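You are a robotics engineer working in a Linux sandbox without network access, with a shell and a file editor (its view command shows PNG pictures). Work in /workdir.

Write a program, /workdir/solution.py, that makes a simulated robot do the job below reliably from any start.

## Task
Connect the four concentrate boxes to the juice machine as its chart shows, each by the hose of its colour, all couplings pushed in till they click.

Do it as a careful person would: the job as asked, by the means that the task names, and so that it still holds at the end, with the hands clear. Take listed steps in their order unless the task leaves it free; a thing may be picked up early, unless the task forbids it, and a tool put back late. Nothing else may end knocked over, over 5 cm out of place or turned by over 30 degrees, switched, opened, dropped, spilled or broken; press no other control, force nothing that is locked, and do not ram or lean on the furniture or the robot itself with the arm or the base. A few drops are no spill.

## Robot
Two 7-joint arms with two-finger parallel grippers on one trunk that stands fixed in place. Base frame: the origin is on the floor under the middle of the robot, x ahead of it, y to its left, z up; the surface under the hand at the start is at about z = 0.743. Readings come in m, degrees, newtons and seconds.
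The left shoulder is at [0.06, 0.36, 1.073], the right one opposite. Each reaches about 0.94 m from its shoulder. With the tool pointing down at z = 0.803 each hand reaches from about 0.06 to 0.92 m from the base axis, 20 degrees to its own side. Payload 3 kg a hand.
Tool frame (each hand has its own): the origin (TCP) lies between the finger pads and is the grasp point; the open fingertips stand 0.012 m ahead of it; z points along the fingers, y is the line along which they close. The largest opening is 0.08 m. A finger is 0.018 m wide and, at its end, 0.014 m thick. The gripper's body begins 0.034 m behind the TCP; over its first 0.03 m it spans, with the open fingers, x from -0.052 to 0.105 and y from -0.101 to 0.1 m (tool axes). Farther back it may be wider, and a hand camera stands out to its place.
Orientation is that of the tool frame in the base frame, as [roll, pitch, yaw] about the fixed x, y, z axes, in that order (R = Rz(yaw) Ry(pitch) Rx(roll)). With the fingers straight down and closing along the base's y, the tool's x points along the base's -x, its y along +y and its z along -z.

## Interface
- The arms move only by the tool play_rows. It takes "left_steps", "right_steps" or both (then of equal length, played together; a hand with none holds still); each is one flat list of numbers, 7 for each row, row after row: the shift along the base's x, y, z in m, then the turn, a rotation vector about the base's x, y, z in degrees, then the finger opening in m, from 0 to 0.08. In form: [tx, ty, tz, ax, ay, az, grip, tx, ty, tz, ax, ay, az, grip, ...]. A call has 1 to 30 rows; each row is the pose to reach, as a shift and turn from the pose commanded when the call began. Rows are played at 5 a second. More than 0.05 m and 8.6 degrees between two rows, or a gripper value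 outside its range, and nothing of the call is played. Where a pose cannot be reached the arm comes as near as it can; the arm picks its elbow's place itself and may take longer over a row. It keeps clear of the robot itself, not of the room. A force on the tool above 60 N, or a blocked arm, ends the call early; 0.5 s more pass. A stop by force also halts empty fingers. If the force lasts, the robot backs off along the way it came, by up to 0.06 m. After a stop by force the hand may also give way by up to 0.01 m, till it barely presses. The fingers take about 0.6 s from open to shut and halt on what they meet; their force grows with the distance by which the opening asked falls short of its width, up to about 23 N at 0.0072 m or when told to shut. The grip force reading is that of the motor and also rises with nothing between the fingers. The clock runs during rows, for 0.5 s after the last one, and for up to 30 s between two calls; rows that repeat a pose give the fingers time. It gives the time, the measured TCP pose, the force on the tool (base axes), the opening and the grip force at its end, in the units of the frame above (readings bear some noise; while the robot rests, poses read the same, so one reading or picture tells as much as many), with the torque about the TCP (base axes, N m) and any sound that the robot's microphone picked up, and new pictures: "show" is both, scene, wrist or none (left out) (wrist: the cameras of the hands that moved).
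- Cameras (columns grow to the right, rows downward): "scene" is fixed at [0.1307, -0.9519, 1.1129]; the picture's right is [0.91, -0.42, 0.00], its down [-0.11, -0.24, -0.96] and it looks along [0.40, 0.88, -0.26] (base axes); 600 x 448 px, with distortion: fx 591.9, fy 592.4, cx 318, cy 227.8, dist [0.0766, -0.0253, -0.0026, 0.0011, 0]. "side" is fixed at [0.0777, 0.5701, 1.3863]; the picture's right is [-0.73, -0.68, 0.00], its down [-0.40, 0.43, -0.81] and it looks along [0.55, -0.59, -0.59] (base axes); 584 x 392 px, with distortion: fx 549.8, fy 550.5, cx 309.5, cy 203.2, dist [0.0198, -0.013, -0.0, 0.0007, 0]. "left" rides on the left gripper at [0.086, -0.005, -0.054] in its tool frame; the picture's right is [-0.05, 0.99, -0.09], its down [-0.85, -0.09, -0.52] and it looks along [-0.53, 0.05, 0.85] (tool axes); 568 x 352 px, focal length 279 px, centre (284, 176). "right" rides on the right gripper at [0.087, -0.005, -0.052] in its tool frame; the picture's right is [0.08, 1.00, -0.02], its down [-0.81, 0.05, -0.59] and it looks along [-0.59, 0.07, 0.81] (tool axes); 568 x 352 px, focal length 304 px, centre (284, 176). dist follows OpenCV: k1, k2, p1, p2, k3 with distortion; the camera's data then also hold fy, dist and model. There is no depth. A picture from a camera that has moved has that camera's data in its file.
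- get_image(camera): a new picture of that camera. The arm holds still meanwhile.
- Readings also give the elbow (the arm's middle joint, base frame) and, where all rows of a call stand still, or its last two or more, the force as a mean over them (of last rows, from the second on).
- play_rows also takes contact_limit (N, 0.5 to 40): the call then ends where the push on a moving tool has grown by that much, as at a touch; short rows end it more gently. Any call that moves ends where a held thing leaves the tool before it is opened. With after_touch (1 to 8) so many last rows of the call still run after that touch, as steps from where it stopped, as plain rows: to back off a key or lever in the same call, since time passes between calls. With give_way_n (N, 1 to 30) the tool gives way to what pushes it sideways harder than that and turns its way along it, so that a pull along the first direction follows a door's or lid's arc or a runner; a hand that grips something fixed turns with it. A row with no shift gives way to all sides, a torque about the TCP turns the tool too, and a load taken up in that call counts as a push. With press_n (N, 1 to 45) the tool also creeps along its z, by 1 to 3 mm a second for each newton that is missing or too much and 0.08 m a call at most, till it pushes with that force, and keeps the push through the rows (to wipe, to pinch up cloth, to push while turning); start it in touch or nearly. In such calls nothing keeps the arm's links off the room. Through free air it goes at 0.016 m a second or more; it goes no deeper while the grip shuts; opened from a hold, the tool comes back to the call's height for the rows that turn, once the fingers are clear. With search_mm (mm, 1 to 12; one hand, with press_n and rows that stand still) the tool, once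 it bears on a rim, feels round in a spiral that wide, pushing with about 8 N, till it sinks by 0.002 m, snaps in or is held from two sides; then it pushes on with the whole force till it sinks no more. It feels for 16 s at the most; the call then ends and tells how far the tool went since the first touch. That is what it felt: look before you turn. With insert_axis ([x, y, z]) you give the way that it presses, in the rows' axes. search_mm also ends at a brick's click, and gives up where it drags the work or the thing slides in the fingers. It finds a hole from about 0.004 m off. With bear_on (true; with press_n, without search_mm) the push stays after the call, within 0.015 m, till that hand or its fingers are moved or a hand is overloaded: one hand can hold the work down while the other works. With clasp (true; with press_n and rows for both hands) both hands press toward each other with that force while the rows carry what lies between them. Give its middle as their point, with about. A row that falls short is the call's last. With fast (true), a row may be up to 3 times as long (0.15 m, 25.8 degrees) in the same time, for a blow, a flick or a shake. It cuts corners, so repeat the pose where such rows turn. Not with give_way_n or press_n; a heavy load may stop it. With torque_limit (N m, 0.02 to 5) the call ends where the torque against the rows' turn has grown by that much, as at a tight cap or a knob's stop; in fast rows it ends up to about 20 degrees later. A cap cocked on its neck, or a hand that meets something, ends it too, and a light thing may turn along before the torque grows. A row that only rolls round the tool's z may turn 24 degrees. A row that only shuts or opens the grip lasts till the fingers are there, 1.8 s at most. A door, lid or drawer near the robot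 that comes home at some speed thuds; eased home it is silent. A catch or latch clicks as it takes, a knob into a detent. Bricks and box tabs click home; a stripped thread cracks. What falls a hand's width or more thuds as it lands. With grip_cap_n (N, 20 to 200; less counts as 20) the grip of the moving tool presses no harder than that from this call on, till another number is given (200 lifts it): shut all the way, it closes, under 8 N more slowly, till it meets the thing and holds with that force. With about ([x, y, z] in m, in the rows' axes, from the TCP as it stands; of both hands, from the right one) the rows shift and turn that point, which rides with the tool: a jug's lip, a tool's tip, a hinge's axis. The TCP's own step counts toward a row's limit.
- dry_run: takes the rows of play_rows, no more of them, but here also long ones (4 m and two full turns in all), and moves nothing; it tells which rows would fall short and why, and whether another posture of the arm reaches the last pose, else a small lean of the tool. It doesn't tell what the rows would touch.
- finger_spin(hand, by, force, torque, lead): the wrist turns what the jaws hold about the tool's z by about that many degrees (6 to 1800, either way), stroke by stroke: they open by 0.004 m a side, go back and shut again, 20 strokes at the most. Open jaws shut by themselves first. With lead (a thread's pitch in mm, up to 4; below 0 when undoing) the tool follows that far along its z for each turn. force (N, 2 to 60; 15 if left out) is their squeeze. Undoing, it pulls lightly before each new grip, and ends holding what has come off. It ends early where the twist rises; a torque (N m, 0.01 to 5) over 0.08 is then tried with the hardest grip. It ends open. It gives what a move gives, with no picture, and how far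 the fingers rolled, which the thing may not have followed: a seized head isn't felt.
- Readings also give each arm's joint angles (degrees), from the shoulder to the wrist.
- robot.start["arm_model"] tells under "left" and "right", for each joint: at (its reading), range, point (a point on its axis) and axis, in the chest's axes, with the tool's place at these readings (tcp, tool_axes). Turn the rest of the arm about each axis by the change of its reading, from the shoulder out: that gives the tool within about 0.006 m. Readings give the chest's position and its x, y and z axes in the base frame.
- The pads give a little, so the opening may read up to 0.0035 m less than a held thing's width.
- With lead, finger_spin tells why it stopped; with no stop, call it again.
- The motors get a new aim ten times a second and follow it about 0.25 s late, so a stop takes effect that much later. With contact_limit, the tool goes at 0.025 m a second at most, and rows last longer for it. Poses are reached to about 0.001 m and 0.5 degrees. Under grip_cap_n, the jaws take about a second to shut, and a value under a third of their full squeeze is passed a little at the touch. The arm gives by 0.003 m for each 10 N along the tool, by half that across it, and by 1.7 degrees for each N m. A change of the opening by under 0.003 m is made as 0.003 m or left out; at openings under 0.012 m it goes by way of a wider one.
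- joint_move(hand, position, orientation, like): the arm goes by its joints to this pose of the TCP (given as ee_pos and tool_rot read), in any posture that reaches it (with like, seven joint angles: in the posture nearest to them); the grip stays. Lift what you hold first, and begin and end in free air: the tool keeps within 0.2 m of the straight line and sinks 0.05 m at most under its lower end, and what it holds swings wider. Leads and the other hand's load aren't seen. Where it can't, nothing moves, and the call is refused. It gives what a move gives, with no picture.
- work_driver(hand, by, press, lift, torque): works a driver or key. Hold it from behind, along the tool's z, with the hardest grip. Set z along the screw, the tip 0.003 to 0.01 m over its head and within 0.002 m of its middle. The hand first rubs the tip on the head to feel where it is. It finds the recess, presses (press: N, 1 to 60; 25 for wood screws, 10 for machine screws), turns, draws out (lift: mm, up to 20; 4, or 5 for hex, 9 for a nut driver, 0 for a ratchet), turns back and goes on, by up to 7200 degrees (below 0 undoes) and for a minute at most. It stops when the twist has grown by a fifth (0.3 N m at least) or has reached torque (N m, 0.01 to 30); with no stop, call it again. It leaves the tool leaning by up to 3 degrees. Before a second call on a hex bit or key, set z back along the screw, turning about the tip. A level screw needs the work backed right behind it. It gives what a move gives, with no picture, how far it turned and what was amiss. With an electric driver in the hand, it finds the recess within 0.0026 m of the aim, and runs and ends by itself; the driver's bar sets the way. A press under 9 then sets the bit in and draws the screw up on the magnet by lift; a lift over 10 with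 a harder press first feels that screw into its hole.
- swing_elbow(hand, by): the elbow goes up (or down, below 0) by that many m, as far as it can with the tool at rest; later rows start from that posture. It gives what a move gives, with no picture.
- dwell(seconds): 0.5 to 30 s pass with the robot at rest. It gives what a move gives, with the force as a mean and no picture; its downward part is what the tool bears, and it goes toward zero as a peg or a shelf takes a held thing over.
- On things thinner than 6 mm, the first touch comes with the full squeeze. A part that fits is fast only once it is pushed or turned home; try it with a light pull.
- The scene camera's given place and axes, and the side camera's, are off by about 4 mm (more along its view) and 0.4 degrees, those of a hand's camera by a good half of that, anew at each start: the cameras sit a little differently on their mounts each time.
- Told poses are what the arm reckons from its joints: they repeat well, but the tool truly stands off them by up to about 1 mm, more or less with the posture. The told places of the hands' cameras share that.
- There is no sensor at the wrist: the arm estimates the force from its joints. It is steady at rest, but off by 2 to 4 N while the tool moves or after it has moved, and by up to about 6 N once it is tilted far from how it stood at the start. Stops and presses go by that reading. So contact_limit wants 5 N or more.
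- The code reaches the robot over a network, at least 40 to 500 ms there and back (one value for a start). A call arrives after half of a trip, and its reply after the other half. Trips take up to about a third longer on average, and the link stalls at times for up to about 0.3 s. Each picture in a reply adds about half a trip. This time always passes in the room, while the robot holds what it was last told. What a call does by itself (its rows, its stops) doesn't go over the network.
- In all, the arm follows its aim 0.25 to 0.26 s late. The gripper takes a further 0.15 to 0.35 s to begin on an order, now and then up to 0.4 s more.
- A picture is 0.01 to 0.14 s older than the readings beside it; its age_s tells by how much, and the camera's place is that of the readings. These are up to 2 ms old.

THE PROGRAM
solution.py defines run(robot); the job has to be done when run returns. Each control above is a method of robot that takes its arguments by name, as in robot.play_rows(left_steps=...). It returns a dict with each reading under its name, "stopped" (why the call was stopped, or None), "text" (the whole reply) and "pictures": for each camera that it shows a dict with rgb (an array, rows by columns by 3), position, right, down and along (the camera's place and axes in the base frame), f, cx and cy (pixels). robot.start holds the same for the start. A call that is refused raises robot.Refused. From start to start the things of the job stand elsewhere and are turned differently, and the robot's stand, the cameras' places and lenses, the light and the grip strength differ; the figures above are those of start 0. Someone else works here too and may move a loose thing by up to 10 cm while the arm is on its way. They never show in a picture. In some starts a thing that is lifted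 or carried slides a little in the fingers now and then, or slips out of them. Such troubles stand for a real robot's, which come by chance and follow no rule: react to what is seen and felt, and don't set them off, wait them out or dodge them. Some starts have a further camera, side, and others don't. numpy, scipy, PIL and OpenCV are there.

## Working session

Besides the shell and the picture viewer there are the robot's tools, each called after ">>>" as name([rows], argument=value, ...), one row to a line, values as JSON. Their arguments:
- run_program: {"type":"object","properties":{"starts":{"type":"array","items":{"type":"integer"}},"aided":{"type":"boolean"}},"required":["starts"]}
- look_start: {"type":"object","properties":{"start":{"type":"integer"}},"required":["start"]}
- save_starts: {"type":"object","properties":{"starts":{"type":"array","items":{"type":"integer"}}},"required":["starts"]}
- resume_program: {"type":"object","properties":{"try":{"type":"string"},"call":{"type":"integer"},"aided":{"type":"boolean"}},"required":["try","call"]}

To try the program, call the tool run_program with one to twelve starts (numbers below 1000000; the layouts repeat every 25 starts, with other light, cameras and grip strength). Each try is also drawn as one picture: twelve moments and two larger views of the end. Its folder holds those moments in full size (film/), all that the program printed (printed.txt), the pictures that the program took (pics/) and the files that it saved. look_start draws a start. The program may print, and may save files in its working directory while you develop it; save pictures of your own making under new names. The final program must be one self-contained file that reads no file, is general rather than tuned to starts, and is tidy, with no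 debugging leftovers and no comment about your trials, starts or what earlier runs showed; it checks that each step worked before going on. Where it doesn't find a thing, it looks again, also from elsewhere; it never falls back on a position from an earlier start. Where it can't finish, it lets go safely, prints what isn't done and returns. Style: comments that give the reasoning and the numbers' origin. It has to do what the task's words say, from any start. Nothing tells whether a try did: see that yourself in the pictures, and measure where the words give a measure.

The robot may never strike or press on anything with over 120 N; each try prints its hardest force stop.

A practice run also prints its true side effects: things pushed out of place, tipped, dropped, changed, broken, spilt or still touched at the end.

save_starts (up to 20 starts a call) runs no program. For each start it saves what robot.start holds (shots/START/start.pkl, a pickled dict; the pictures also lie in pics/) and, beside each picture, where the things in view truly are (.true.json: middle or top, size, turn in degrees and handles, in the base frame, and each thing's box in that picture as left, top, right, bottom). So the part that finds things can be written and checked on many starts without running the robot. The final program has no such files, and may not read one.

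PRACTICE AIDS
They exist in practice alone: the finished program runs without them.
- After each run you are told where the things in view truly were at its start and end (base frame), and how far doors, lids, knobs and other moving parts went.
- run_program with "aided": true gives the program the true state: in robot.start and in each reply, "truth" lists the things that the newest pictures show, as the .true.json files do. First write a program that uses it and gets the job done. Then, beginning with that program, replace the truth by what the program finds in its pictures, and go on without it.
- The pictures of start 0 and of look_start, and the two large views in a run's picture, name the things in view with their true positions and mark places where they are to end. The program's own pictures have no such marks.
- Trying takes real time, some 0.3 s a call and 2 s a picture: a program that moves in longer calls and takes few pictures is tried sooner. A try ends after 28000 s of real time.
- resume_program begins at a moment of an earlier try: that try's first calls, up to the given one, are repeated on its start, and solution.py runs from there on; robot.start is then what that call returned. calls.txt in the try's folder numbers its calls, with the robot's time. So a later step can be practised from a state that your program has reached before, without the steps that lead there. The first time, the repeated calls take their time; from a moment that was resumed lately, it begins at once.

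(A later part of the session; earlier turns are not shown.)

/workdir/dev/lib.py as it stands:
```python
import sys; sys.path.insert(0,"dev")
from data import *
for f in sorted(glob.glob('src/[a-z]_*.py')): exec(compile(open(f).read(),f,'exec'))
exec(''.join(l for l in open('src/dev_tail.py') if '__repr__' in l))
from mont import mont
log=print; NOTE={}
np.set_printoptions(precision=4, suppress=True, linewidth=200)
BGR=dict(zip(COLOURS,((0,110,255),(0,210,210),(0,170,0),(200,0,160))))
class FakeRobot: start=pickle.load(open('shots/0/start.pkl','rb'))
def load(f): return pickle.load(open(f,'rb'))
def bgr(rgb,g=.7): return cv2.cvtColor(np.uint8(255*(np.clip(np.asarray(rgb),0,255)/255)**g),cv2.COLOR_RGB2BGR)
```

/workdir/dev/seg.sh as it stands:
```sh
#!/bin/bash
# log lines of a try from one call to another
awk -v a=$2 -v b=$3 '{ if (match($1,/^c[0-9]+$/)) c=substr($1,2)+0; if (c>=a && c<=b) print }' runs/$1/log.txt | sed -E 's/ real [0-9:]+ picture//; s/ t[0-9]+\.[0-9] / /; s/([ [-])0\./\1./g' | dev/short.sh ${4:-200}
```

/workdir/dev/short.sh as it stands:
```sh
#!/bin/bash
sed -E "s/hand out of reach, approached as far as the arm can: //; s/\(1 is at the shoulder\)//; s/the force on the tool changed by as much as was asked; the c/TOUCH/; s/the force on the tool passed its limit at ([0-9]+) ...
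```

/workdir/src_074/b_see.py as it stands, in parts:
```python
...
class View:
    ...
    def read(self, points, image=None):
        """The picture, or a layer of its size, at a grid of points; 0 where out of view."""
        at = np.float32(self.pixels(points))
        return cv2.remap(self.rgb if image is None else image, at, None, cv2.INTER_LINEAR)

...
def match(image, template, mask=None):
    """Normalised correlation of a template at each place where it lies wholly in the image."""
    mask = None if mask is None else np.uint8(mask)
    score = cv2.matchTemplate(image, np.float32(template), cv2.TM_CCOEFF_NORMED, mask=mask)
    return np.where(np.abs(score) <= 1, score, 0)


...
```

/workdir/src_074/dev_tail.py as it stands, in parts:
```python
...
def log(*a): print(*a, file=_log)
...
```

>>> run_program(starts=[2086,2087,2088,2089,2090,2091,2092,2093,2094,2095,2096,2097])

```text
start 2086: the program ran to its end; ended at 1084 s after 312 calls; force stops 1, the hardest at 60 N; side effects: none; picture: runs/074_start2086/film.png
truly, at the start (base frame, m): orange hose middle [0.65, 0.013, 0.75]; orange coupling middle [0.619, 0.298, 0.755], turned 170.0 degrees; orange coupling middle [0.696, -0.268, 0.755], turned 169.0 degrees; green hose middle [0.472, -0.144, 0.75]; green coupling middle [0.542, 0.124, 0.755], turned -28.0 degrees; green coupling middle [0.526, -0.408, 0.755], turned -154.0 degrees; purple hose middle [0.602, -0.114, 0.75]; purple coupling middle [0.611, 0.171, 0.755], turned 27.0 degrees; purple coupling middle [0.627, -0.399, 0.755], turned 77.0 degrees; yellow hose middle [0.564, 0.034, 0.75]; yellow coupling middle [0.519, 0.315, 0.755], turned -177.0 degrees; yellow coupling middle [0.594, -0.25, 0.755], turned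 177.0 degrees; orange concentrate box middle [0.787, 0.34, 0.841], turned -95.0 degrees; grape concentrate box middle [0.848, -0.239, 0.841], turned -90.0 degrees; pineapple concentrate box middle [0.825, -0.446, 0.841], turned -81.0 degrees; apple concentrate box middle [0.804, 0.18, 0.841], turned -72.0 degrees
truly, at the end (base frame, m): orange hose middle [0.648, 0.164, 0.769]; orange coupling middle [0.769, 0.342, 0.795], turned 19.0 degrees; orange coupling middle [0.775, 0.006, 0.795], turned -127.0 degrees; green hose middle [0.637, 0.041, 0.771]; green coupling middle [0.754, 0.206, 0.795], turned -69.0 degrees; green coupling middle [0.777, -0.11, 0.795], turned -137.0 degrees; purple hose middle [0.634, -0.095, 0.767]; purple coupling middle [0.773, 0.064, 0.795], turned -9.0 degrees; purple coupling middle [0.756, -0.241, 0.796], turned -39.0 degrees; yellow hose middle [0.672, -0.256, 0.767]; yellow coupling middle [0.775, -0.052, 0.795], turned 38.0 degrees; yellow coupling middle [0.783, -0.45, 0.796], turned 151.0 degrees

start 2087: the program ran to its end; ended at 1379 s after 410 calls; force stops 0; side effects: none; picture: runs/074_start2087/film.png
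truly, at the start (base frame, m): orange hose middle [0.586, 0.024, 0.742]; orange coupling middle [0.588, 0.297, 0.746], turned -163.0 degrees; orange coupling middle [0.536, -0.251, 0.746], turned 24.0 degrees; green hose middle [0.422, -0.131, 0.743]; green coupling middle [0.455, 0.139, 0.747], turned -81.0 degrees; green coupling middle [0.376, -0.4, 0.746], turned -164.0 degrees; purple hose middle [0.648, -0.15, 0.742]; purple coupling middle [0.661, 0.123, 0.746], turned -168.0 degrees; purple coupling middle [0.542, -0.411, 0.746], turned 157.0 degrees; yellow hose middle [0.487, -0.05, 0.747]; yellow coupling middle [0.489, 0.228, 0.746], turned 146.0 degrees; yellow coupling middle [0.602, -0.29, 0.753], turned -28.0 degrees; grape concentrate box middle [0.726, -0.343, 0.832], turned -92.0 degrees; pineapple concentrate box middle [0.678, -0.489, 0.832], turned -78.0 degrees; apple concentrate box middle [0.766, 0.183, 0.832], turned -88.0 degrees; orange concentrate box middle [0.753, 0.357, 0.832], turned -108.0 degrees
truly, at the end (base frame, m): orange hose middle [0.595, 0.173, 0.76]; orange coupling middle [0.723, 0.359, 0.787], turned 153.0 degrees; orange coupling middle [0.692, -0.021, 0.787], turned -113.0 degrees; green hose middle [0.571, 0.035, 0.762]; green coupling middle [0.71, 0.185, 0.787], turned 85.0 degrees; green coupling middle [0.681, -0.137, 0.787], turned 127.0 degrees; purple hose middle [0.568, -0.146, 0.768]; purple coupling middle [0.697, 0.037, 0.787], turned 122.0 degrees; purple coupling middle [0.666, -0.344, 0.787], turned 85.0 degrees; yellow hose middle [0.565, -0.262, 0.762]; yellow coupling middle [0.688, -0.079, 0.787], turned -107.0 degrees; yellow coupling middle [0.656, -0.472, 0.787], turned 157.0 degrees

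start 2088: the program ran to its end; ended at 1196 s after 335 calls; force stops 1, the hardest at 60 N; side effects: none; picture: runs/074_start2088/film.png
truly, at the start (base frame, m): orange hose middle [0.71, -0.039, 0.753]; orange coupling middle [0.636, 0.232, 0.757], turned -166.0 degrees; orange coupling middle [0.698, -0.32, 0.757], turned 27.0 degrees; green hose middle [0.542, -0.249, 0.754]; green coupling middle [0.507, 0.034, 0.757], turned -161.0 degrees; green coupling middle [0.577, -0.532, 0.757], turned 10.0 degrees; purple hose middle [0.645, -0.155, 0.753]; purple coupling middle [0.644, 0.126, 0.757], turned 176.0 degrees; purple coupling middle [0.596, -0.436, 0.757], turned 153.0 degrees; yellow hose middle [0.554, -0.113, 0.754]; yellow coupling middle [0.533, 0.172, 0.757], turned 5.0 degrees; yellow coupling middle [0.58, -0.397, 0.757], turned -149.0 degrees; grape concentrate box middle [0.829, -0.35, 0.843], turned -120.0 degrees; pineapple concentrate box middle [0.826, -0.527, 0.843], turned -78.0 degrees; apple concentrate box middle [0.811, 0.106, 0.843], turned -89.0 degrees
truly, at the end (base frame, m): orange hose middle [0.693, 0.108, 0.774]; orange coupling middle [0.789, 0.324, 0.798], turned -15.0 degrees; orange coupling middle [0.792, -0.099, 0.798], turned 102.0 degrees; green hose middle [0.663, -0.066, 0.77]; green coupling middle [0.79, 0.099, 0.798], turned -108.0 degrees; green coupling middle [0.793, -0.215, 0.798], turned 150.0 degrees; purple hose middle [0.672, -0.219, 0.769]; purple coupling middle [0.791, -0.041, 0.798], turned 17.0 degrees; purple coupling middle [0.795, -0.388, 0.798], turned -21.0 degrees; yellow hose middle [0.678, -0.346, 0.773]; yellow coupling middle [0.792, -0.157, 0.798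], turned 87.0 degrees; yellow coupling middle [0.796, -0.529, 0.798], turned -30.0 degrees

start 2089: the program ran to its end; ended at 1844 s after 535 calls; force stops 2, the hardest at 60 N; side effects: none; picture: runs/074_start2089/film.png
truly, at the start (base frame, m): orange hose middle [0.573, -0.005, 0.74]; orange coupling middle [0.521, 0.278, 0.742], turned 135.0 degrees; orange coupling middle [0.605, -0.289, 0.743], turned -95.0 degrees; green hose middle [0.424, -0.215, 0.74]; green coupling middle [0.4, 0.069, 0.742], turned 13.0 degrees; green coupling middle [0.5, -0.488, 0.742], turned -163.0 degrees; purple hose middle [0.6, -0.187, 0.738]; purple coupling middle [0.626, 0.095, 0.742], turned -173.0 degrees; purple coupling middle [0.61, -0.465, 0.742], turned -171.0 degrees; yellow hose middle [0.419, -0.032, 0.74]; yellow coupling middle [0.444, 0.25, 0.742], turned 21.0 degrees; yellow coupling middle [0.477, -0.299, 0.742], turned -154.0 degrees; apple concentrate box middle [0.722, 0.143, 0.828], turned -76.0 degrees; orange concentrate box middle [0.703, 0.389, 0.828], turned -64.0 degrees; grape concentrate box middle [0.721, -0.323, 0.828], turned -108.0 degrees; pineapple concentrate box middle [0.717, -0.486, 0.828], turned -120.0 degrees
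truly, at the end (base frame, m): orange hose middle [0.556, 0.135, 0.756]; orange coupling middle [0.673, 0.319, 0.783], turned -32.0 degrees; orange coupling middle [0.671, -0.048, 0.783], turned -120.0 degrees; green hose middle [0.593, -0.053, 0.78]; green coupling middle [0.667, 0.16, 0.783], turned 90.0 degrees; green coupling middle [0.668, -0.165, 0.783], turned -174.0 degrees; purple hose middle [0.542, -0.171, 0.754]; purple coupling middle [0.672, 0.009, 0.783], turned 3.0 degrees; purple coupling middle [0.649, -0.349, 0.783], turned 132.0 degrees; yellow hose middle [0.578, -0.328, 0.776]; yellow coupling middle [0.67, -0.107, 0.784], turned 89.0 degrees; yellow coupling middle [0.658, -0.555, 0.783], turned 88.0 degrees

start 2090: the program ran to its end; ended at 1378 s after 421 calls; force stops 1, the hardest at 60 N; side effects: none; picture: runs/074_start2090/film.png
truly, at the start (base frame, m): orange hose middle [0.68, -0.028, 0.756]; orange coupling middle [0.667, 0.256, 0.759], turned 165.0 degrees; orange coupling middle [0.737, -0.308, 0.759], turned 21.0 degrees; green hose middle [0.486, 0.024, 0.754]; green coupling middle [0.483, 0.304, 0.759], turned -11.0 degrees; green coupling middle [0.585, -0.236, 0.759], turned -161.0 degrees; purple hose middle [0.618, -0.121, 0.754]; purple coupling middle [0.576, 0.16, 0.759], turned 19.0 degrees; purple coupling middle [0.724, -0.384, 0.759], turned 84.0 degrees; yellow hose middle [0.677, -0.095, 0.756]; yellow coupling middle [0.751, 0.17, 0.759], turned -176.0 degrees; yellow coupling middle [0.61, -0.359, 0.759], turned -4.0 degrees; grape concentrate box middle [0.853, -0.245, 0.845], turned -77.0 degrees; apple concentrate box middle [0.842, 0.225, 0.845], turned -69.0 degrees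; pineapple concentrate box middle [0.876, -0.472, 0.845], turned -112.0 degrees; orange concentrate box middle [0.832, 0.367, 0.845], turned -76.0 degrees
truly, at the end (base frame, m): orange hose middle [0.651, 0.174, 0.77]; orange coupling middle [0.755, 0.371, 0.8], turned 2.0 degrees; orange coupling middle [0.775, 0.001, 0.799], turned -143.0 degrees; green hose middle [0.653, 0.05, 0.775]; green coupling middle [0.761, 0.243, 0.8], turned 99.0 degrees; green coupling middle [0.783, -0.115, 0.8], turned 164.0 degrees; purple hose middle [0.676, -0.14, 0.776]; purple coupling middle [0.772, 0.058, 0.799], turned -75.0 degrees; purple coupling middle [0.771, -0.254, 0.799], turned 139.0 degrees; yellow hose middle [0.702, -0.278, 0.785]; yellow coupling middle [0.779, -0.057, 0.799], turned -28.0 degrees; yellow coupling middle [0.805, -0.505, 0.8], turned -85.0 degrees

start 2091: the program ran to its end; ended at 1582 s after 469 calls; force stops 1, the hardest at 64 N; side effects: none; picture: runs/074_start2091/film.png
truly, at the start (base frame, m): orange hose middle [0.674, -0.073, 0.753]; orange coupling middle [0.688, 0.212, 0.756], turned 164.0 degrees; orange coupling middle [0.672, -0.359, 0.756], turned -13.0 degrees; green hose middle [0.602, -0.255, 0.752]; green coupling middle [0.549, 0.026, 0.756], turned -79.0 degrees; green coupling middle [0.648, -0.538, 0.756], turned 160.0 degrees; purple hose middle [0.684, -0.179, 0.752]; purple coupling middle [0.783, 0.086, 0.756], turned 16.0 degrees; purple coupling middle [0.672, -0.456, 0.756], turned 178.0 degrees; yellow hose middle [0.564, -0.01, 0.752]; yellow coupling middle [0.673, 0.253, 0.756], turned 113.0 degrees; yellow coupling middle [0.483, -0.281, 0.756], turned 160.0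 degrees; grape concentrate box middle [0.8, -0.354, 0.842], turned -117.0 degrees; pineapple concentrate box middle [0.783, -0.525, 0.842], turned -139.0 degrees; orange concentrate box middle [0.808, 0.321, 0.842], turned -55.0 degrees; apple concentrate box middle [0.875, 0.127, 0.842], turned -146.0 degrees
truly, at the end (base frame, m): orange hose middle [0.682, 0.095, 0.769]; orange coupling middle [0.812, 0.274, 0.797], turned -68.0 degrees; orange coupling middle [0.785, -0.095, 0.797], turned -96.0 degrees; green hose middle [0.675, -0.018, 0.772]; green coupling middle [0.805, 0.166, 0.797], turned -94.0 degrees; green coupling middle [0.776, -0.21, 0.797], turned -180.0 degrees; purple hose middle [0.665, -0.212, 0.772]; purple coupling middle [0.789, -0.037, 0.797], turned -57.0 degrees; purple coupling middle [0.764, -0.364, 0.797], turned -109.0 degrees; yellow hose middle [0.654, -0.332, 0.77]; yellow coupling middle [0.781, -0.153, 0.797], turned 9.0 degrees; yellow coupling middle [0.748, -0.54, 0.797], turned 86.0 degrees

start 2092: the program ran to its end; ended at 1286 s after 364 calls; force stops 0; side effects: none; picture: runs/074_start2092/film.png
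truly, at the start (base frame, m): orange hose middle [0.694, 0.072, 0.738]; orange coupling middle [0.681, 0.358, 0.743], turned 157.0 degrees; orange coupling middle [0.745, -0.208, 0.743], turned 159.0 degrees; green hose middle [0.61, -0.212, 0.738]; green coupling middle [0.529, 0.063, 0.743], turned 74.0 degrees; green coupling middle [0.69, -0.486, 0.743], turned 179.0 degrees; purple hose middle [0.651, -0.114, 0.741]; purple coupling middle [0.621, 0.169, 0.743], turned -171.0 degrees; purple coupling middle [0.737, -0.38, 0.743], turned -145.0 degrees; yellow hose middle [0.609, -0.05, 0.738]; yellow coupling middle [0.527, 0.224, 0.743], turned 115.0 degrees; yellow coupling middle [0.695, -0.324, 0.743], turned 175.0 degrees; apple concentrate box middle [0.798, 0.167, 0.829], turned -67.0 degrees; grape concentrate box middle [0.861, -0.286, 0.829], turned -90.0 degrees; orange concentrate box middle [0.823, 0.377, 0.829], turned -83.0 degrees
truly, at the end (base frame, m): orange hose middle [0.652, 0.159, 0.756]; orange coupling middle [0.74, 0.368, 0.784], turned 97.0 degrees; orange coupling middle [0.78, -0.02, 0.784], turned -138.0 degrees; green hose middle [0.657, -0.03, 0.755]; green coupling middle [0.757, 0.167, 0.784], turned 35.0 degrees; green coupling middle [0.792, -0.136, 0.783], turned 168.0 degrees; purple hose middle [0.667, -0.143, 0.756]; purple coupling middle [0.773, 0.037, 0.784], turned 69.0 degrees; purple coupling middle [0.81, -0.29, 0.784], turned 77.0 degrees; yellow hose middle [0.703, -0.294, 0.766]; yellow coupling middle [0.787, -0.078, 0.784], turned -84.0 degrees; yellow coupling middle [0.829, -0.487, 0.784], turned -25.0 degrees

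start 2093: the program ran to its end; ended at 1089 s after 333 calls; force stops 0; side effects: none; picture: runs/074_start2093/film.png
truly, at the start (base frame, m): orange hose middle [0.729, -0.054, 0.742]; orange coupling middle [0.76, 0.229, 0.746], turned 165.0 degrees; orange coupling middle [0.738, -0.333, 0.746], turned 180.0 degrees; green hose middle [0.52, -0.267, 0.742]; green coupling middle [0.556, 0.017, 0.746], turned 149.0 degrees; green coupling middle [0.466, -0.548, 0.746], turned 144.0 degrees; purple hose middle [0.651, -0.263, 0.744]; purple coupling middle [0.665, 0.022, 0.747], turned -92.0 degrees; purple coupling middle [0.636, -0.548, 0.746], turned -26.0 degrees; yellow hose middle [0.647, -0.108, 0.742]; yellow coupling middle [0.695, 0.161, 0.746], turned -173.0 degrees; yellow coupling middle [0.541, -0.37, 0.746], turned 159.0 degrees; pineapple concentrate box middle [0.765, -0.586, 0.832], turned -82.0 degrees; grape concentrate box middle [0.816, -0.443, 0.832], turned -91.0 degrees
truly, at the end (base frame, m): orange hose middle [0.713, 0.027, 0.76]; orange coupling middle [0.848, 0.206, 0.787], turned -79.0 degrees; orange coupling middle [0.805, -0.166, 0.787], turned 99.0 degrees; green hose middle [0.671, -0.121, 0.761]; green coupling middle [0.808, 0.03, 0.787], turned -58.0 degrees; green coupling middle [0.792, -0.281, 0.787], turned 131.0 degrees; purple hose middle [0.666, -0.255, 0.762]; purple coupling middle [0.812, -0.108, 0.787], turned 32.0 degrees; purple coupling middle [0.777, -0.425, 0.788], turned -4.0 degrees; yellow hose middle [0.658, -0.388, 0.759]; yellow coupling middle [0.799, -0.224, 0.787], turned 35.0 degrees; yellow coupling middle [0.757, -0.576, 0.787], turned -162.0 degrees

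start 2094: the program ran to its end; ended at 1479 s after 449 calls; force stops 0; side effects: none; picture: runs/074_start2094/film.png
truly, at the start (base frame, m): orange hose middle [0.679, 0.078, 0.752]; orange coupling middle [0.604, 0.349, 0.756], turned -167.0 degrees; orange coupling middle [0.668, -0.202, 0.756], turned 7.0 degrees; green hose middle [0.466, -0.013, 0.752]; green coupling middle [0.451, 0.273, 0.756], turned 111.0 degrees; green coupling middle [0.469, -0.299, 0.756], turned 134.0 degrees; purple hose middle [0.604, -0.09, 0.752]; purple coupling middle [0.64, 0.193, 0.756], turned 127.0 degrees; purple coupling middle [0.575, -0.373, 0.756], turned 159.0 degrees; yellow hose middle [0.576, -0.032, 0.752]; yellow coupling middle [0.591, 0.245, 0.756], turned 169.0 degrees; yellow coupling middle [0.499, -0.305, 0.756], turned 151.0 degrees; grape concentrate box middle [0.793, -0.34, 0.842], turned -94.0 degrees; apple concentrate box middle [0.789, 0.185, 0.842], turned -111.0 degrees; pineapple concentrate box middle [0.745, -0.507, 0.842], turned -124.0 degrees; orange concentrate box middle [0.824, 0.376, 0.842], turned -48.0 degrees
truly, at the end (base frame, m): orange hose middle [0.623, 0.142, 0.77]; orange coupling middle [0.752, 0.316, 0.797], turned -14.0 degrees; orange coupling middle [0.731, -0.028, 0.797], turned 89.0 degrees; green hose middle [0.622, 0.045, 0.776]; green coupling middle [0.727, 0.185, 0.797], turned 82.0 degrees; green coupling middle [0.724, -0.144, 0.797], turned 86.0 degrees; purple hose middle [0.611, -0.132, 0.771]; purple coupling middle [0.735, 0.03, 0.797], turned -7.0 degrees; purple coupling middle [0.713, -0.335, 0.797], turned -26.0 degrees; yellow hose middle [0.628, -0.305, 0.776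]; yellow coupling middle [0.728, -0.086, 0.797], turned -77.0 degrees; yellow coupling middle [0.701, -0.533, 0.797], turned 26.0 degrees

start 2095: the program ran to its end; ended at 2116 s after 557 calls; force stops 8, the hardest at 63 N; side effects: ju pineapple a on the floor; picture: runs/074_start2095/film.png
truly, at the start (base frame, m): orange hose middle [0.678, 0.199, 0.743]; orange coupling middle [0.666, 0.483, 0.746], turned 175.0 degrees; orange coupling middle [0.727, -0.077, 0.746], turned -69.0 degrees; green hose middle [0.532, 0.13, 0.743]; green coupling middle [0.43, 0.392, 0.746], turned -49.0 degrees; green coupling middle [0.56, -0.149, 0.746], turned -3.0 degrees; purple hose middle [0.673, -0.018, 0.743]; purple coupling middle [0.611, 0.258, 0.746], turned -68.0 degrees; purple coupling middle [0.721, -0.298, 0.746], turned 69.0 degrees; yellow hose middle [0.588, 0.048, 0.743]; yellow coupling middle [0.486, 0.316, 0.746], turned 106.0 degrees; yellow coupling middle [0.668, -0.226, 0.746], turned 151.0 degrees; apple concentrate box middle [0.781, 0.36, 0.832], turned -57.0 degrees; grape concentrate box middle [0.867, -0.082, 0.832], turned -99.0 degrees; orange concentrate box middle [0.781, 0.582, 0.832], turned -69.0 degrees; pineapple concentrate box middle [0.912, -0.302, 0.832], turned -73.0 degrees
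truly, at the end (base frame, m): orange hose middle [0.655, 0.356, 0.761]; orange coupling middle [0.729, 0.58, 0.786], turned -11.0 degrees; orange coupling middle [0.776, 0.161, 0.786], turned -129.0 degrees; green hose middle [0.645, 0.202, 0.767]; green coupling middle [0.747, 0.388, 0.787], turned -172.0 degrees; green coupling middle [0.79, 0.045, 0.786], turned -127.0 degrees; purple hose middle [0.662, 0.037, 0.758]; purple coupling middle [0.771, 0.218, 0.786], turned -30.0 degrees; purple coupling middle [0.8, -0.099, 0.787], turned -171.0 degrees; yellow hose middle [0.34, 0.187, 0.016]; yellow coupling middle [0.581, 0.141, 0.006], turned 58.0 degrees; yellow coupling middle [0.195, 0.025, 0.055], turned -16.0 degrees
Stopped: no further coupling can be found and reached.
Not done: the yellow hose isn't connected to the machine.
Not done: the yellow hose isn't connected to the box.

start 2096: the program ran to its end; ended at 1418 s after 395 calls; force stops 0; side effects: none; picture: runs/074_start2096/film.png
truly, at the start (base frame, m): orange hose middle [0.641, -0.115, 0.744]; orange coupling middle [0.594, 0.157, 0.749], turned -68.0 degrees; orange coupling middle [0.657, -0.395, 0.748], turned 156.0 degrees; green hose middle [0.471, -0.176, 0.744]; green coupling middle [0.546, 0.091, 0.748], turned -29.0 degrees; green coupling middle [0.532, -0.434, 0.748], turned -153.0 degrees; purple hose middle [0.632, -0.234, 0.746]; purple coupling middle [0.718, 0.034, 0.748], turned -3.0 degrees; purple coupling middle [0.646, -0.503, 0.748], turned -160.0 degrees; yellow hose middle [0.585, 0.06, 0.744]; yellow coupling middle [0.548, 0.332, 0.748], turned -174.0 degrees; yellow coupling middle [0.518, -0.213, 0.748], turned 138.0 degrees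; apple concentrate box middle [0.787, 0.171, 0.834], turned -92.0 degrees; orange concentrate box middle [0.81, 0.346, 0.834], turned -46.0 degrees
truly, at the end (base frame, m): orange hose middle [0.648, 0.153, 0.762]; orange coupling middle [0.736, 0.375, 0.789], turned -99.0 degrees; orange coupling middle [0.754, -0.05, 0.789], turned 168.0 degrees; green hose middle [0.623, -0.02, 0.763]; green coupling middle [0.744, 0.157, 0.789], turned -113.0 degrees; green coupling middle [0.758, -0.166, 0.789], turned 109.0 degrees; purple hose middle [0.633, -0.182, 0.764]; purple coupling middle [0.752, 0.008, 0.789], turned 41.0 degrees; purple coupling middle [0.762, -0.329, 0.79], turned 16.0 degrees; yellow hose middle [0.643, -0.298, 0.761]; yellow coupling middle [0.756, -0.108, 0.789], turned 27.0 degrees; yellow coupling middle [0.764, -0.468, 0.789], turned 23.0 degrees

start 2097: the program ran to its end; ended at 1514 s after 422 calls; force stops 0; side effects: none; picture: runs/074_start2097/film.png
truly, at the start (base frame, m): orange hose middle [0.611, -0.135, 0.747]; orange coupling middle [0.626, 0.14, 0.752], turned -162.0 degrees; orange coupling middle [0.583, -0.411, 0.752], turned -172.0 degrees; green hose middle [0.424, -0.138, 0.747]; green coupling middle [0.46, 0.137, 0.752], turned -169.0 degrees; green coupling middle [0.436, -0.403, 0.752], turned -145.0 degrees; purple hose middle [0.527, -0.17, 0.749]; purple coupling middle [0.502, 0.115, 0.752], turned -84.0 degrees; purple coupling middle [0.541, -0.456, 0.752], turned 109.0 degrees; yellow hose middle [0.515, 0.016, 0.747]; yellow coupling middle [0.56, 0.299, 0.752], turned 153.0 degrees; yellow coupling middle [0.48, -0.268, 0.752], turned 157.0 degrees; apple concentrate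 box middle [0.767, 0.178, 0.838], turned -85.0 degrees; orange concentrate box middle [0.698, 0.341, 0.838], turned -117.0 degrees; grape concentrate box middle [0.718, -0.288, 0.838], turned -97.0 degrees; pineapple concentrate box middle [0.738, -0.509, 0.838], turned -92.0 degrees
truly, at the end (base frame, m): orange hose middle [0.594, 0.055, 0.782]; orange coupling middle [0.669, 0.28, 0.793], turned -58.0 degrees; orange coupling middle [0.683, -0.021, 0.792], turned -115.0 degrees; green hose middle [0.553, 0.004, 0.768]; green coupling middle [0.678, 0.175, 0.793], turned -93.0 degrees; green coupling middle [0.687, -0.137, 0.793], turned 113.0 degrees; purple hose middle [0.588, -0.166, 0.769]; purple coupling middle [0.681, 0.037, 0.793], turned -69.0 degrees; purple coupling middle [0.692, -0.305, 0.793], turned -138.0 degrees; yellow hose middle [0.605, -0.282, 0.778]; yellow coupling middle [0.685, -0.079, 0.793], turned -130.0 degrees; yellow coupling middle [0.697, -0.511, 0.792], turned -165.0 degrees
```

```bash
cd /workdir; dev/sum.sh 074 | sed -E 's/ real [0-9:]*//g; s/( -)+ / /g' | cut -c1-700
```

```text
== runs/074_start2086  untwist 3 reach 0
Po Py Pg | c45 ob Lfree | c63 om L + | c88 ob L + | c115 pm R raised5 + | c139 yb Rfree | c156 ym R raised5 + | c182 gb Lfree | c199 gm L OVER213! + | c224 gb L + | c252 yb R + | c279 pb R raised4 +
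== runs/074_start2087  untwist 2 reach 1
Po Py Pg Pp | c50 pm Rfree | c67 pm L + | c91 yb Rfree | c108 ob Lfree | c125 om L raised5 + | c149 ym R raised5 regrip NONE! | c190 gb Lrake | c206 gb Lrake | c222 gb Rfree hooked | c245 gm L raised5 elbow reach255! + | c272 gb L + | c298 ym R raised5 + | c323 ob L + | c349 yb R elbow + | c377 pb R raised5 +
== runs/074_start2088  untwist 6 reach 0
Pg Pp Po Py OVER36! Po | c69 ob Lfree | c87 om Rrake | c103 om R + | c128 pm R + | c153 yb Rfree | c170 gb Lfree | c187 gm R raised5 + | c209 ym R raised5 + | c232 ob L + | c256 gb R + | c281 yb R + | c305 pb R +
== runs/074_start2089  untwist 2 reach 0
Po Py Pg Pp OVER42! Pg Pp Pg Pp Po Pp Po Pp hooked hooked Po Pp Pp | c167 pm Lrake | c183 pm Lrake | c199 pm R raised5 + | c222 ob Lfree | c239 om R raised5 + | c264 gb Rfree | c281 ob L + | c305 gm L + | c327 yb Rfree | c346 gb L raised5 + | c370 ym R + | c392 yb Rfree | c409 yb R + | c434 pb Rfree | c452 pb Rfree hooked | c474 pb R TAKE! Py | c505 pb R OVER519! +
== runs/074_start2090  untwist 6 reach 0
Po Py Pg Pp OVER41! | c54 yb Rfree | c71 ob Lrake | c87 ob Lfree | c105 ym Lfree | c121 pm R raised5 + | c147 ym L TAKE! | c162 ym Lrake | c179 om R raised5 NONE! | c211 pb R + | c239 om R raised4 + | c264 ym L raised4 + | c290 gm R TAKE! | c307 gm R raised7 + | c331 ob L + | c359 gb L + | c388 yb R +
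== runs/074_start2091  untwist 6 reach 0
Po Py Pg Pp Po Pg Pg Pg | c105 pm R raised5 + | c130 ob Lfree | c147 gb Rfree | c165 om R raised5 + | c190 ob L + | c216 yb Rfree | c233 gm R + | c258 gb L regrip NONE! Pg | c321 gb L raised5 OVER336! + | c347 ym R + | c372 yb R regrip + | c419 pb Rfree | c436 pb R +
== runs/074_start2092  untwist 2 reach 0
Pg Pp Py | c42 ob Lrake | c58 om Rrake | c74 om Rrake | c90 pm R + | c116 om R + | c140 yb Rfree | c157 gb Rfree | c175 gm R + | c200 gb R + | c227 ym R raised6 + | c257 ob Lfree | c274 ob L + | c304 yb R + | c331 pb R +
== runs/074_start2093  untwist 4 reach 0
Pg Pp Po Py | c49 ob Lrake | c65 om Rrake | c81 gb Lfree | c98 pm R + | c121 om R raised5 + | c143 yb Rfree | c160 ym R raised6 + | c184 gm R raised6 + | c208 ob L + | c233 gb R + | c259 yb R + | c283 pb Rfree | c302 pb R raised6 +
== runs/074_start2094  untwist 5 reach 1
Po Py Po Pp Pg | c69 om Rrake | c85 om Rrake | c101 gm Rfree | c117 gm R + | c142 pm Rfree slip148! TAKE! Pg | c169 pm L raised4 + | c195 ob Lfree | c212 om R raised8 NONE! | c235 om R raised6 regrip + | c276 ob L + | c302 gb Lfree | c320 gb L + | c346 yb Rfree | c363 ym R raised5 + | c389 yb R elbow reach400! + | c416 pb R raised4 +
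== runs/074_start2095  untwist 6 reach 0
Pg Pp OVER20! OVER21! OVER22! Pg Py OVER43! OVER44! Pg Pp Po OVER72! Po OVER83! | c96 ob Lfree | c114 om L + | c140 ob L + | c169 gm L slip176! + | c194 pb Rfree | c212 pm Lfree | c230 pm L + | c255 gb Lfree | c274 gb Lfree | c293 gb Lfree | c312 gb Lfree | c332 gb Lfree | c351 gb Rfree hooked slip372! slip372! | c374 gb Lfree | c394 gb Rfree hooked | c417 gb Rfree | c434 pb R + | c462 gb Rfree | c479 gb L + | c509 none Py OVER515! | c524 none | c531 none | c537 none | c543 none | c549 none | c555 none
== runs/074_start2096  untwist 5 reach 0
Po Py Pg Pp | c65 pm Lrake | c81 ob Lfree | c98 pm R + | c122 om L raised5 + | c146 ob L + | c173 yb Rfree | c190 ym Lfree | c208 yb Rfree | c225 ym R + | c249 gb Lfree | c265 gm R raised4 + | c290 gb L + | c318 yb R raised4 + | c343 pb Rrake | c360 pb R raised5 +
== runs/074_start2097  untwist 4 reach 1
Po Py Pp | c45 ob Lrake | c61 ob Lrake | c77 yb Rfree | c94 ob Lfree | c111 om R + | c135 ob L elbow reach146! + | c163 ym R raised6 NONE! hooked | c188 ym R raised5 NONE! | c210 ym R raised4 NONE! | c231 pm Lfree | c248 pm L + | c271 pb R + | c295 gb Lfree | c312 gm R raised5 elbow + | c340 gb R + | c364 ym R raised6 + | c391 yb R +
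```

```bash
cd /workdir && S=.0028 python dev/top.py 074_start2095 1 16 4
```

```text
(no output)
```

View /workdir/view/a.png

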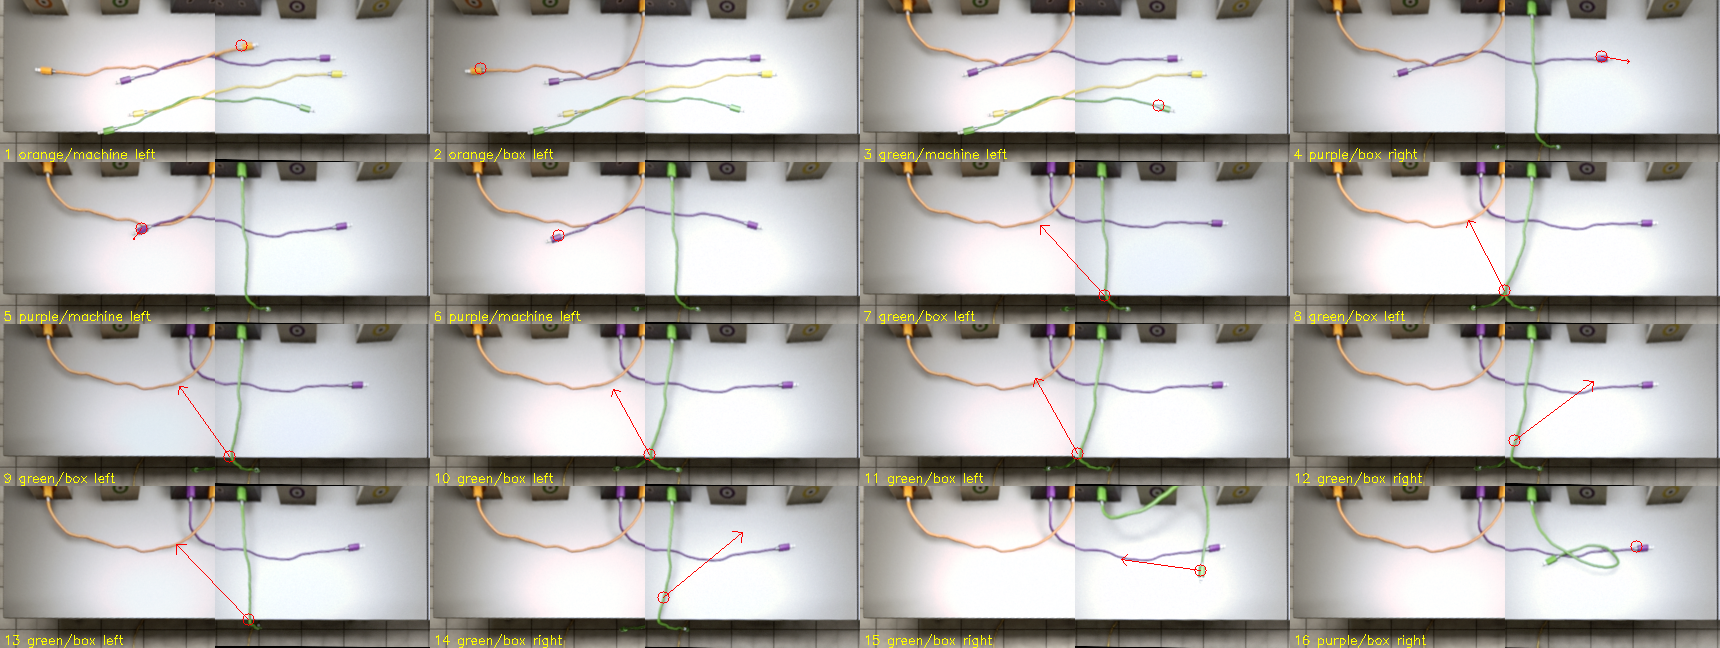

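```bash
cd /workdir && dev/seg.sh 074_start2095 167 190 190 | grep -v " r \["; ls runs/074_start2095/film | head -20
```

```text
 c167 l [-.2811 .275 .4369] -0 -7 0 F [.5,1.0,-.3] g .0797 J 7 2 83 2 
 c168 p027_left
 c169 p028_right
 filled 1.00* .92* .00 .00 .00 .00 .00 .00
couplings yellow ['0.85 -.176 -.338 -90','0.78 -.288 .212 105','0.48 -.254 .102 105']
couplings green ['0.92 -.336 .298 105','0.78 -.272 -.250 -105','0.53 -.242 .016 75']
couplings purple ['0.91 -.134 -.270 -90','0.87 -.172 .286 105','0.54 -.128 .116 -90']
NEXT green/machine left (-.269 -.238 .0155 h-105 t30)
 c170 l [-.2614 -.2096 .2502] -105 -0 -0 F [-1.3,1.2,1.2] g .0797 J 30 -17 62 -44 
 c171 p029_left
closer green/machine ['0.90 -.269 -.248 -105']
GRIP left (-.266 -.236 .0155 h-105 t30)
 c172 l [-.2579 -.2067 .2505] -105 0 0 F [-.4,.9,.6] g .0337 J 30 -17 62 -45 
 c173 l [-.2659 -.2362 .04 ] -105 30 0 F [.6,1.4,1.2] g .0337 J 39 -14 19 -59 {cl11} 
 c174 l [-.2654 -.2373 .0159] -105 30 -0 F [1.2,1.9,1.9] g .0337 J 38 -15 18 -60 {cl7} 
 c175 l [-.2652 -.2373 .015 ] -105 30 -0 F [1.2,2.4,1.9] g .0169 J 38 -15 17 -60 
 c176 l [-.1257 -.1036 .1003] -15 0 -0 F [-.1,.9,-1.2] g .0169 J 6 -5 48 23 {cl11} ['heard: thud,thud']
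 c177 l [-.0597 -.0871 .0723] 0 30 -0 F [-2.1,1.1,-1.0] g .0169 J -17 -18 14 56 {cl11} 
 c178 l [-.058 -.0867 .0566] 0 30 -0 F [-1.8,.3,.4] g .0169 J -17 -18 13 56 {cl11} 
 c179 l [-.0409 -.0868 .0564] 0 30 -0 F [2.0,-.5,-2.0] g .0169 J -16 -17 15 54 {cl7} TOUCH 
 c180 l [-.036 -.0891 .0579] 3 28 0 F [-.9,1.4,-1.6] g .0169 J -14 -15 20 54 {pr18,se6} SANK; the comm ['went: [.0051,-.0014,.0015]']
 depth [ .007 -.002 .0014] False slack .0000
 c181 l [-.036 -.0876 .0562] 0 30 0 F [-13.8,1.7,1.2] g .0169 J -16 -17 16 54 MISS .004 
 depth [ .007 -.0005 -.0003] False slack .0000
 c182 l [-.0348 -.0875 .0562] -0 30 -0 F [-7.1,-.7,.6] g .0169 J -16 -17 15 54 
 depth [ .0082 -.0004 -.0003] False slack .0000
 c183 l [-.0322 -.0874 .0564] 0 30 -0 F [-2.7,-1.2,-2.2] g .0169 J -15 -18 16 53 ['heard: snap']
 depth [ .0108 -.0003 -.0001] True slack .0000
plug green/machine CLICK
 c184 l [-.0322 -.0874 .0563] 0 30 -0 F [.0,-1.3,-1.3] g .0169 J -15 -18 16 54 
 c185 l [-.0336 -.0863 .0554] 1 30 -0 F [-1.9,.2,-.9] g .0339 J -16 -18 15 54 
 c186 l [-.0734 -.0863 .0855] 1 30 -0 F [-1.6,.2,-.8] g .0339 J -19 -19 13 58 {cl11} 
 c187 l [-.0734 -.0863 .0854] 1 30 -0 F [-1.6,.2,-.7] g .0339 J -19 -19 13 57 
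 c188 l [-.1145 -.0874 .1299] 0 -0 0 F [-.4,1.6,-.5] g .0339 J 3 -2 51 36 {cl11} 
 c189 l [-.1128 -.086 .1305] -19 0 -0 F [-1.5,1.3,-.4] g .0799 J 6 -5 51 17 {cl11} 
 c190 l [-.1128 -.086 .1302] 1 0 -0 F [-.8,1.2,-1.2] g .0799 J 3 -2 50 36 {cl11} 
00_0s.png
01_56s.png
02_126s.png
03_194s.png
04_324s.png
05_469s.png
06_741s.png
07_1024s.png
08_1273s.png
09_1495s.png
10_1848s.png
11_2116s.png
```

```bash
cd /workdir && dev/seg.sh 074_start2095 255 292 170 | grep -v " r \[" | grep -v "^ hold"
```

```text
 c255 p040_right
 filled 1.00* .94* .00 .00 1.00* .00 .99* .00
couplings yellow []
couplings green ['0.51 -.150 -.084 0','0.50 -.038 -.082 -180','0.46 -.310 -.078 165']
couplings purple ['0.94 -.140 -.396 -90','0.56 -.026 .060 -180','0.54 -.146 -.354 90']
NEXT green/box left (-.344 -.087 .0132 h7 t5) -> (-.149 .093 .0132 h-52 t5)
 c256 l [-.348 -.0871 .2499] 8 0 -0 F [-.6,-.2,.4] g .0799 J 7 0 49 56 
 c257 p041_left
GRIP left (-.344 -.084 .0132 h-2 t5) -> (-.149 .096 .0132 h-62 t5)
 c258 l [-.3489 -.0836 .2503] -2 -0 0 F [.4,.6,-.3] g .034 J 8 0 49 46 
 c259 l [-.3438 -.084 .0384] -3 5 0 F [-.6,.0,1.0] g .034 J -1 -9 17 54 {cl11} 
 c260 l [-.3436 -.0833 .0127] -3 5 -0 F [-.8,-.6,.6] g .034 J -2 -10 14 54 {cl7} 
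 c261 l [-.3435 -.0833 .0128] -3 5 -0 F [-.6,-.5,.8] g .005 J -2 -10 14 54 
 c262 l [-.1795 .0496 .2334] -46 0 -0 F [-1.2,1.5,.0] g .005 J 2 0 49 -19 {cl11} 
 c263 l [-.1511 .1 .233 ] -62 -0 0 F [-1.0,-.3,.8] g .005 J 2 0 50 -40 {cl11} 
 c264 l [-.1484 .0961 .0388] -63 5 0 F [.1,1.6,.9] g .005 J 4 1 22 -43 {cl11} 
 c265 l [-.1477 .0952 .0206] -63 6 0 F [.0,1.2,2.6] g .005 J 5 1 20 -44 {cl7} TOUCH 
 c266 l [-.1484 .0963 .0195] -63 5 -0 F [-.4,1.7,2.8] g .005 J 4 1 21 -44 {cl7} TOUCH 
 c267 l [-.1494 .0965 .0189] -63 5 -0 F [-1.4,.5,1.6] g .0339 J 4 1 21 -44 
 c268 l [-.1513 .1011 .1297] -63 -0 -0 F [-.7,.7,-1.5] g .034 J 2 -1 37 -40 {cl11} 
 c269 l [-.1516 .1004 .1296] -83 0 0 F [-.6,1.3,1.1] g .0799 J 6 -4 37 -58 {cl11} 
 c270 l [-.1517 .1009 .1294] -63 0 -0 F [-.3,1.3,-.3] g .0799 J 3 -2 37 -40 {cl11} 
 c271 l [-.1523 .101 .3107] -63 -0 0 F [.3,-.1,-.4] g .0799 J 4 -1 59 -40 {cl7} 
 c272 l [-.2811 .2747 .4372] 0 -7 -0 F [-.5,1.4,.9] g .0799 J -4 0 83 6 
 c273 p042_left
 c274 p043_right
 filled 1.00* .92* .00 .01 1.00* .00 1.00* .00
couplings yellow []
couplings green ['0.54 -.040 -.080 -180','0.48 -.280 -.012 -15','0.47 -.172 -.058 -180']
couplings purple ['0.94 -.140 -.394 -90','0.54 -.028 .060 -180','0.52 -.134 .012 90']
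NEXT green/box left (-.330 -.000 .0132 h-3 t5) -> (-.135 .100 .0132 h-50 t5)
 c275 l [-.3348 -.0002 .2495] -3 -0 -0 F [.3,1.1,.4] g .0799 J 18 1 47 36 
 c276 p044_left
GRIP left (-.329 -.000 .0132 h-16 t5) -> (-.134 .100 .0132 h-63 t5)
 c277 l [-.3335 .0009 .2506] -17 0 -0 F [-.1,1.1,.0] g .0344 J 17 1 47 22 
 c278 l [-.3287 .0006 .0374] -17 5 0 F [.2,.7,.2] g .0344 J 5 -19 11 39 {cl11} 
 c279 l [-.3291 -.0002 .0135] -17 5 -0 F [.6,.1,.8] g .0344 J 2 -21 8 41 {cl7} 
 c280 l [-.3294 -.0007 .0138] -16 5 0 F [.6,.3,.5] g .005 J 2 -21 8 41 
 c281 l [-.1483 .0895 .2327] -58 0 -0 F [-1.0,1.0,-.8] g .005 J 13 -4 50 -33 {cl11} 
 c282 l [-.1356 .1047 .2325] -64 -0 0 F [-.5,.8,-.3] g .005 J 12 -4 51 -40 {cl11} 
 c283 l [-.1344 .0998 .0391] -64 5 0 F [-1.4,1.2,.3] g .005 J 11 -7 24 -40 {cl11} 
 c284 l [-.1334 .0994 .0192] -64 5 -0 F [-1.2,1.8,1.3] g .005 J 10 -7 23 -40 {cl7} TOUCH 
 c285 l [-.1337 .0992 .0185] -64 5 -0 F [-.7,.5,8.1] g .005 J 10 -7 22 -40 {cl7} 
 c286 l [-.134 .0995 .0197] -64 5 -0 F [-1.4,1.1,1.1] g .0342 J 10 -7 23 -40 
 c287 l [-.1373 .1047 .1251] -64 0 0 F [.3,2.1,-.6] g .0342 J 10 -7 37 -38 MISS .005 {cl11} 
 c288 l [-.1359 .1037 .1302] -84 -0 0 F [-.4,.9,.0] g .0799 J 14 -10 39 -56 {cl11} 
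 c289 l [-.1358 .1037 .1303] -64 -0 0 F [-.8,1.0,-.8] g .0799 J 10 -7 39 -38 {cl11} 
 c290 l [-.1361 .1037 .3096] -64 -0 0 F [-1.0,.4,-.7] g .0799 J 12 -2 61 -41 {cl7} 
 c291 l [-.2807 .2749 .4373] -0 -7 0 F [-1.1,2.6,.1] g .0799 J 4 1 84 3 
 c292 p045_left
```

```bash
cd /workdir && cat > dev/tails.py <<'E'
# where the box end lay before and after its machine end was plugged
import sys,glob,re,numpy as np
rows=[]
for d in sorted(sum((glob.glob('runs/%s_start*'%r) for r in sys.argv[1:]),[])):
    try: L=open(d+'/log.txt').read().splitlines()
    except Exception: continue
    cur={}; pend=None; nxt=None
    for l in L:
        m=re.match(r"couplings (\w+) \[(.*)\]",l)
        if m:
            f=[[float(x) for x in s.split()] for s in re.findall(r"'([^']*)'",m[2])]
            cur[m[1]]=[x for x in f if x[0]>.62]
            if pend and pend[0]==m[1]:
                rows.append((d[5:].replace('_start','_'),pend[0][0],pend[1],pend[2],cur[m[1]][0][1:] if cur[m[1]] else None)); pend=None
        m=re.match(r"NEXT (\w+)/machine \w+ \((\S+) (\S+)",l)
        if m:
            p=np.array([float(m[2]),float(m[3])]); c=cur.get(m[1],[])
            far=[x for x in c[:2] if np.hypot(*(np.array(x[1:3])-p))>.05]
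            nxt=(m[1],p,far[0][1:] if far else None)
        if re.match(r"plug \w+/machine CLICK",l): pend=nxt
print(len(rows),'plugs')
B=[(r[3][0],r) for r in rows if r[3]]
for lo,hi in((-.4,-.31),(-.31,-.29),(-.29,-.27),(-.27,-.25),(-.25,-.22),(-.22,-.18),(-.18,0)):
    s=[r for x,r in B if lo<=x<hi]
    dx=[r[4][0]-r[3][0] for r in s if r[4]]
    print(lo,hi,len(s),'lost',sum(r[4] is None for r in s),'dx q', np.round(np.percentile(dx,[0,10,50,90]),3) if dx else '')
for r in rows:
    if r[4] is None or r[3] is None or r[4][0]<-.31: print(r[0],r[1],np.round(r[2],2),r[3],r[4])
E
python dev/tails.py 069 072 073 074
```

```text
192 plugs
-0.4 -0.31 3 lost 2 dx q [-0.004 -0.004 -0.004 -0.004]
-0.31 -0.29 9 lost 0 dx q [-0.022 -0.017 -0.004  0.028]
-0.29 -0.27 10 lost 0 dx q [-0.004 -0.004  0.     0.004]
-0.27 -0.25 28 lost 0 dx q [-0.012 -0.005 -0.001  0.002]
-0.25 -0.22 27 lost 0 dx q [-0.02  -0.015 -0.002  0.004]
-0.22 -0.18 16 lost 0 dx q [-0.014 -0.009  0.001  0.005]
-0.18 0 94 lost 0 dx q [-0.022 -0.006  0.     0.011]
069_2044 g [-0.1  -0.22] [-0.31, 0.286, 105.0] [-0.314, 0.32, 90.0]
069_2045 g [-0.27 -0.23] [-0.316, 0.3, 90.0] [-0.32, 0.306, 90.0]
069_2058 g [-0.24 -0.14] None None
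069_2058 g [-0.24 -0.13] None None
069_2058 g [-0.26 -0.13] None None
069_2058 g [-0.29 -0.14] None None
073_2006 g [-0.24 -0.37] [-0.31, 0.166, 120.0] [-0.316, 0.172, 135.0]
073_2012 g [-0.18 -0.16] None [0.032, -0.07, -180.0]
073_2044 g [-0.1 -0.2] [-0.296, 0.306, 105.0] [-0.312, 0.342, 105.0]
073_2074 g [-0.26 -0.38] [-0.324, 0.166, 105.0] None
074_2094 g [-0.1 -0.2] [-0.296, 0.308, 90.0] [-0.318, 0.338, 105.0]
074_2095 g [-0.27 -0.24] [-0.336, 0.298, 105.0] None
```

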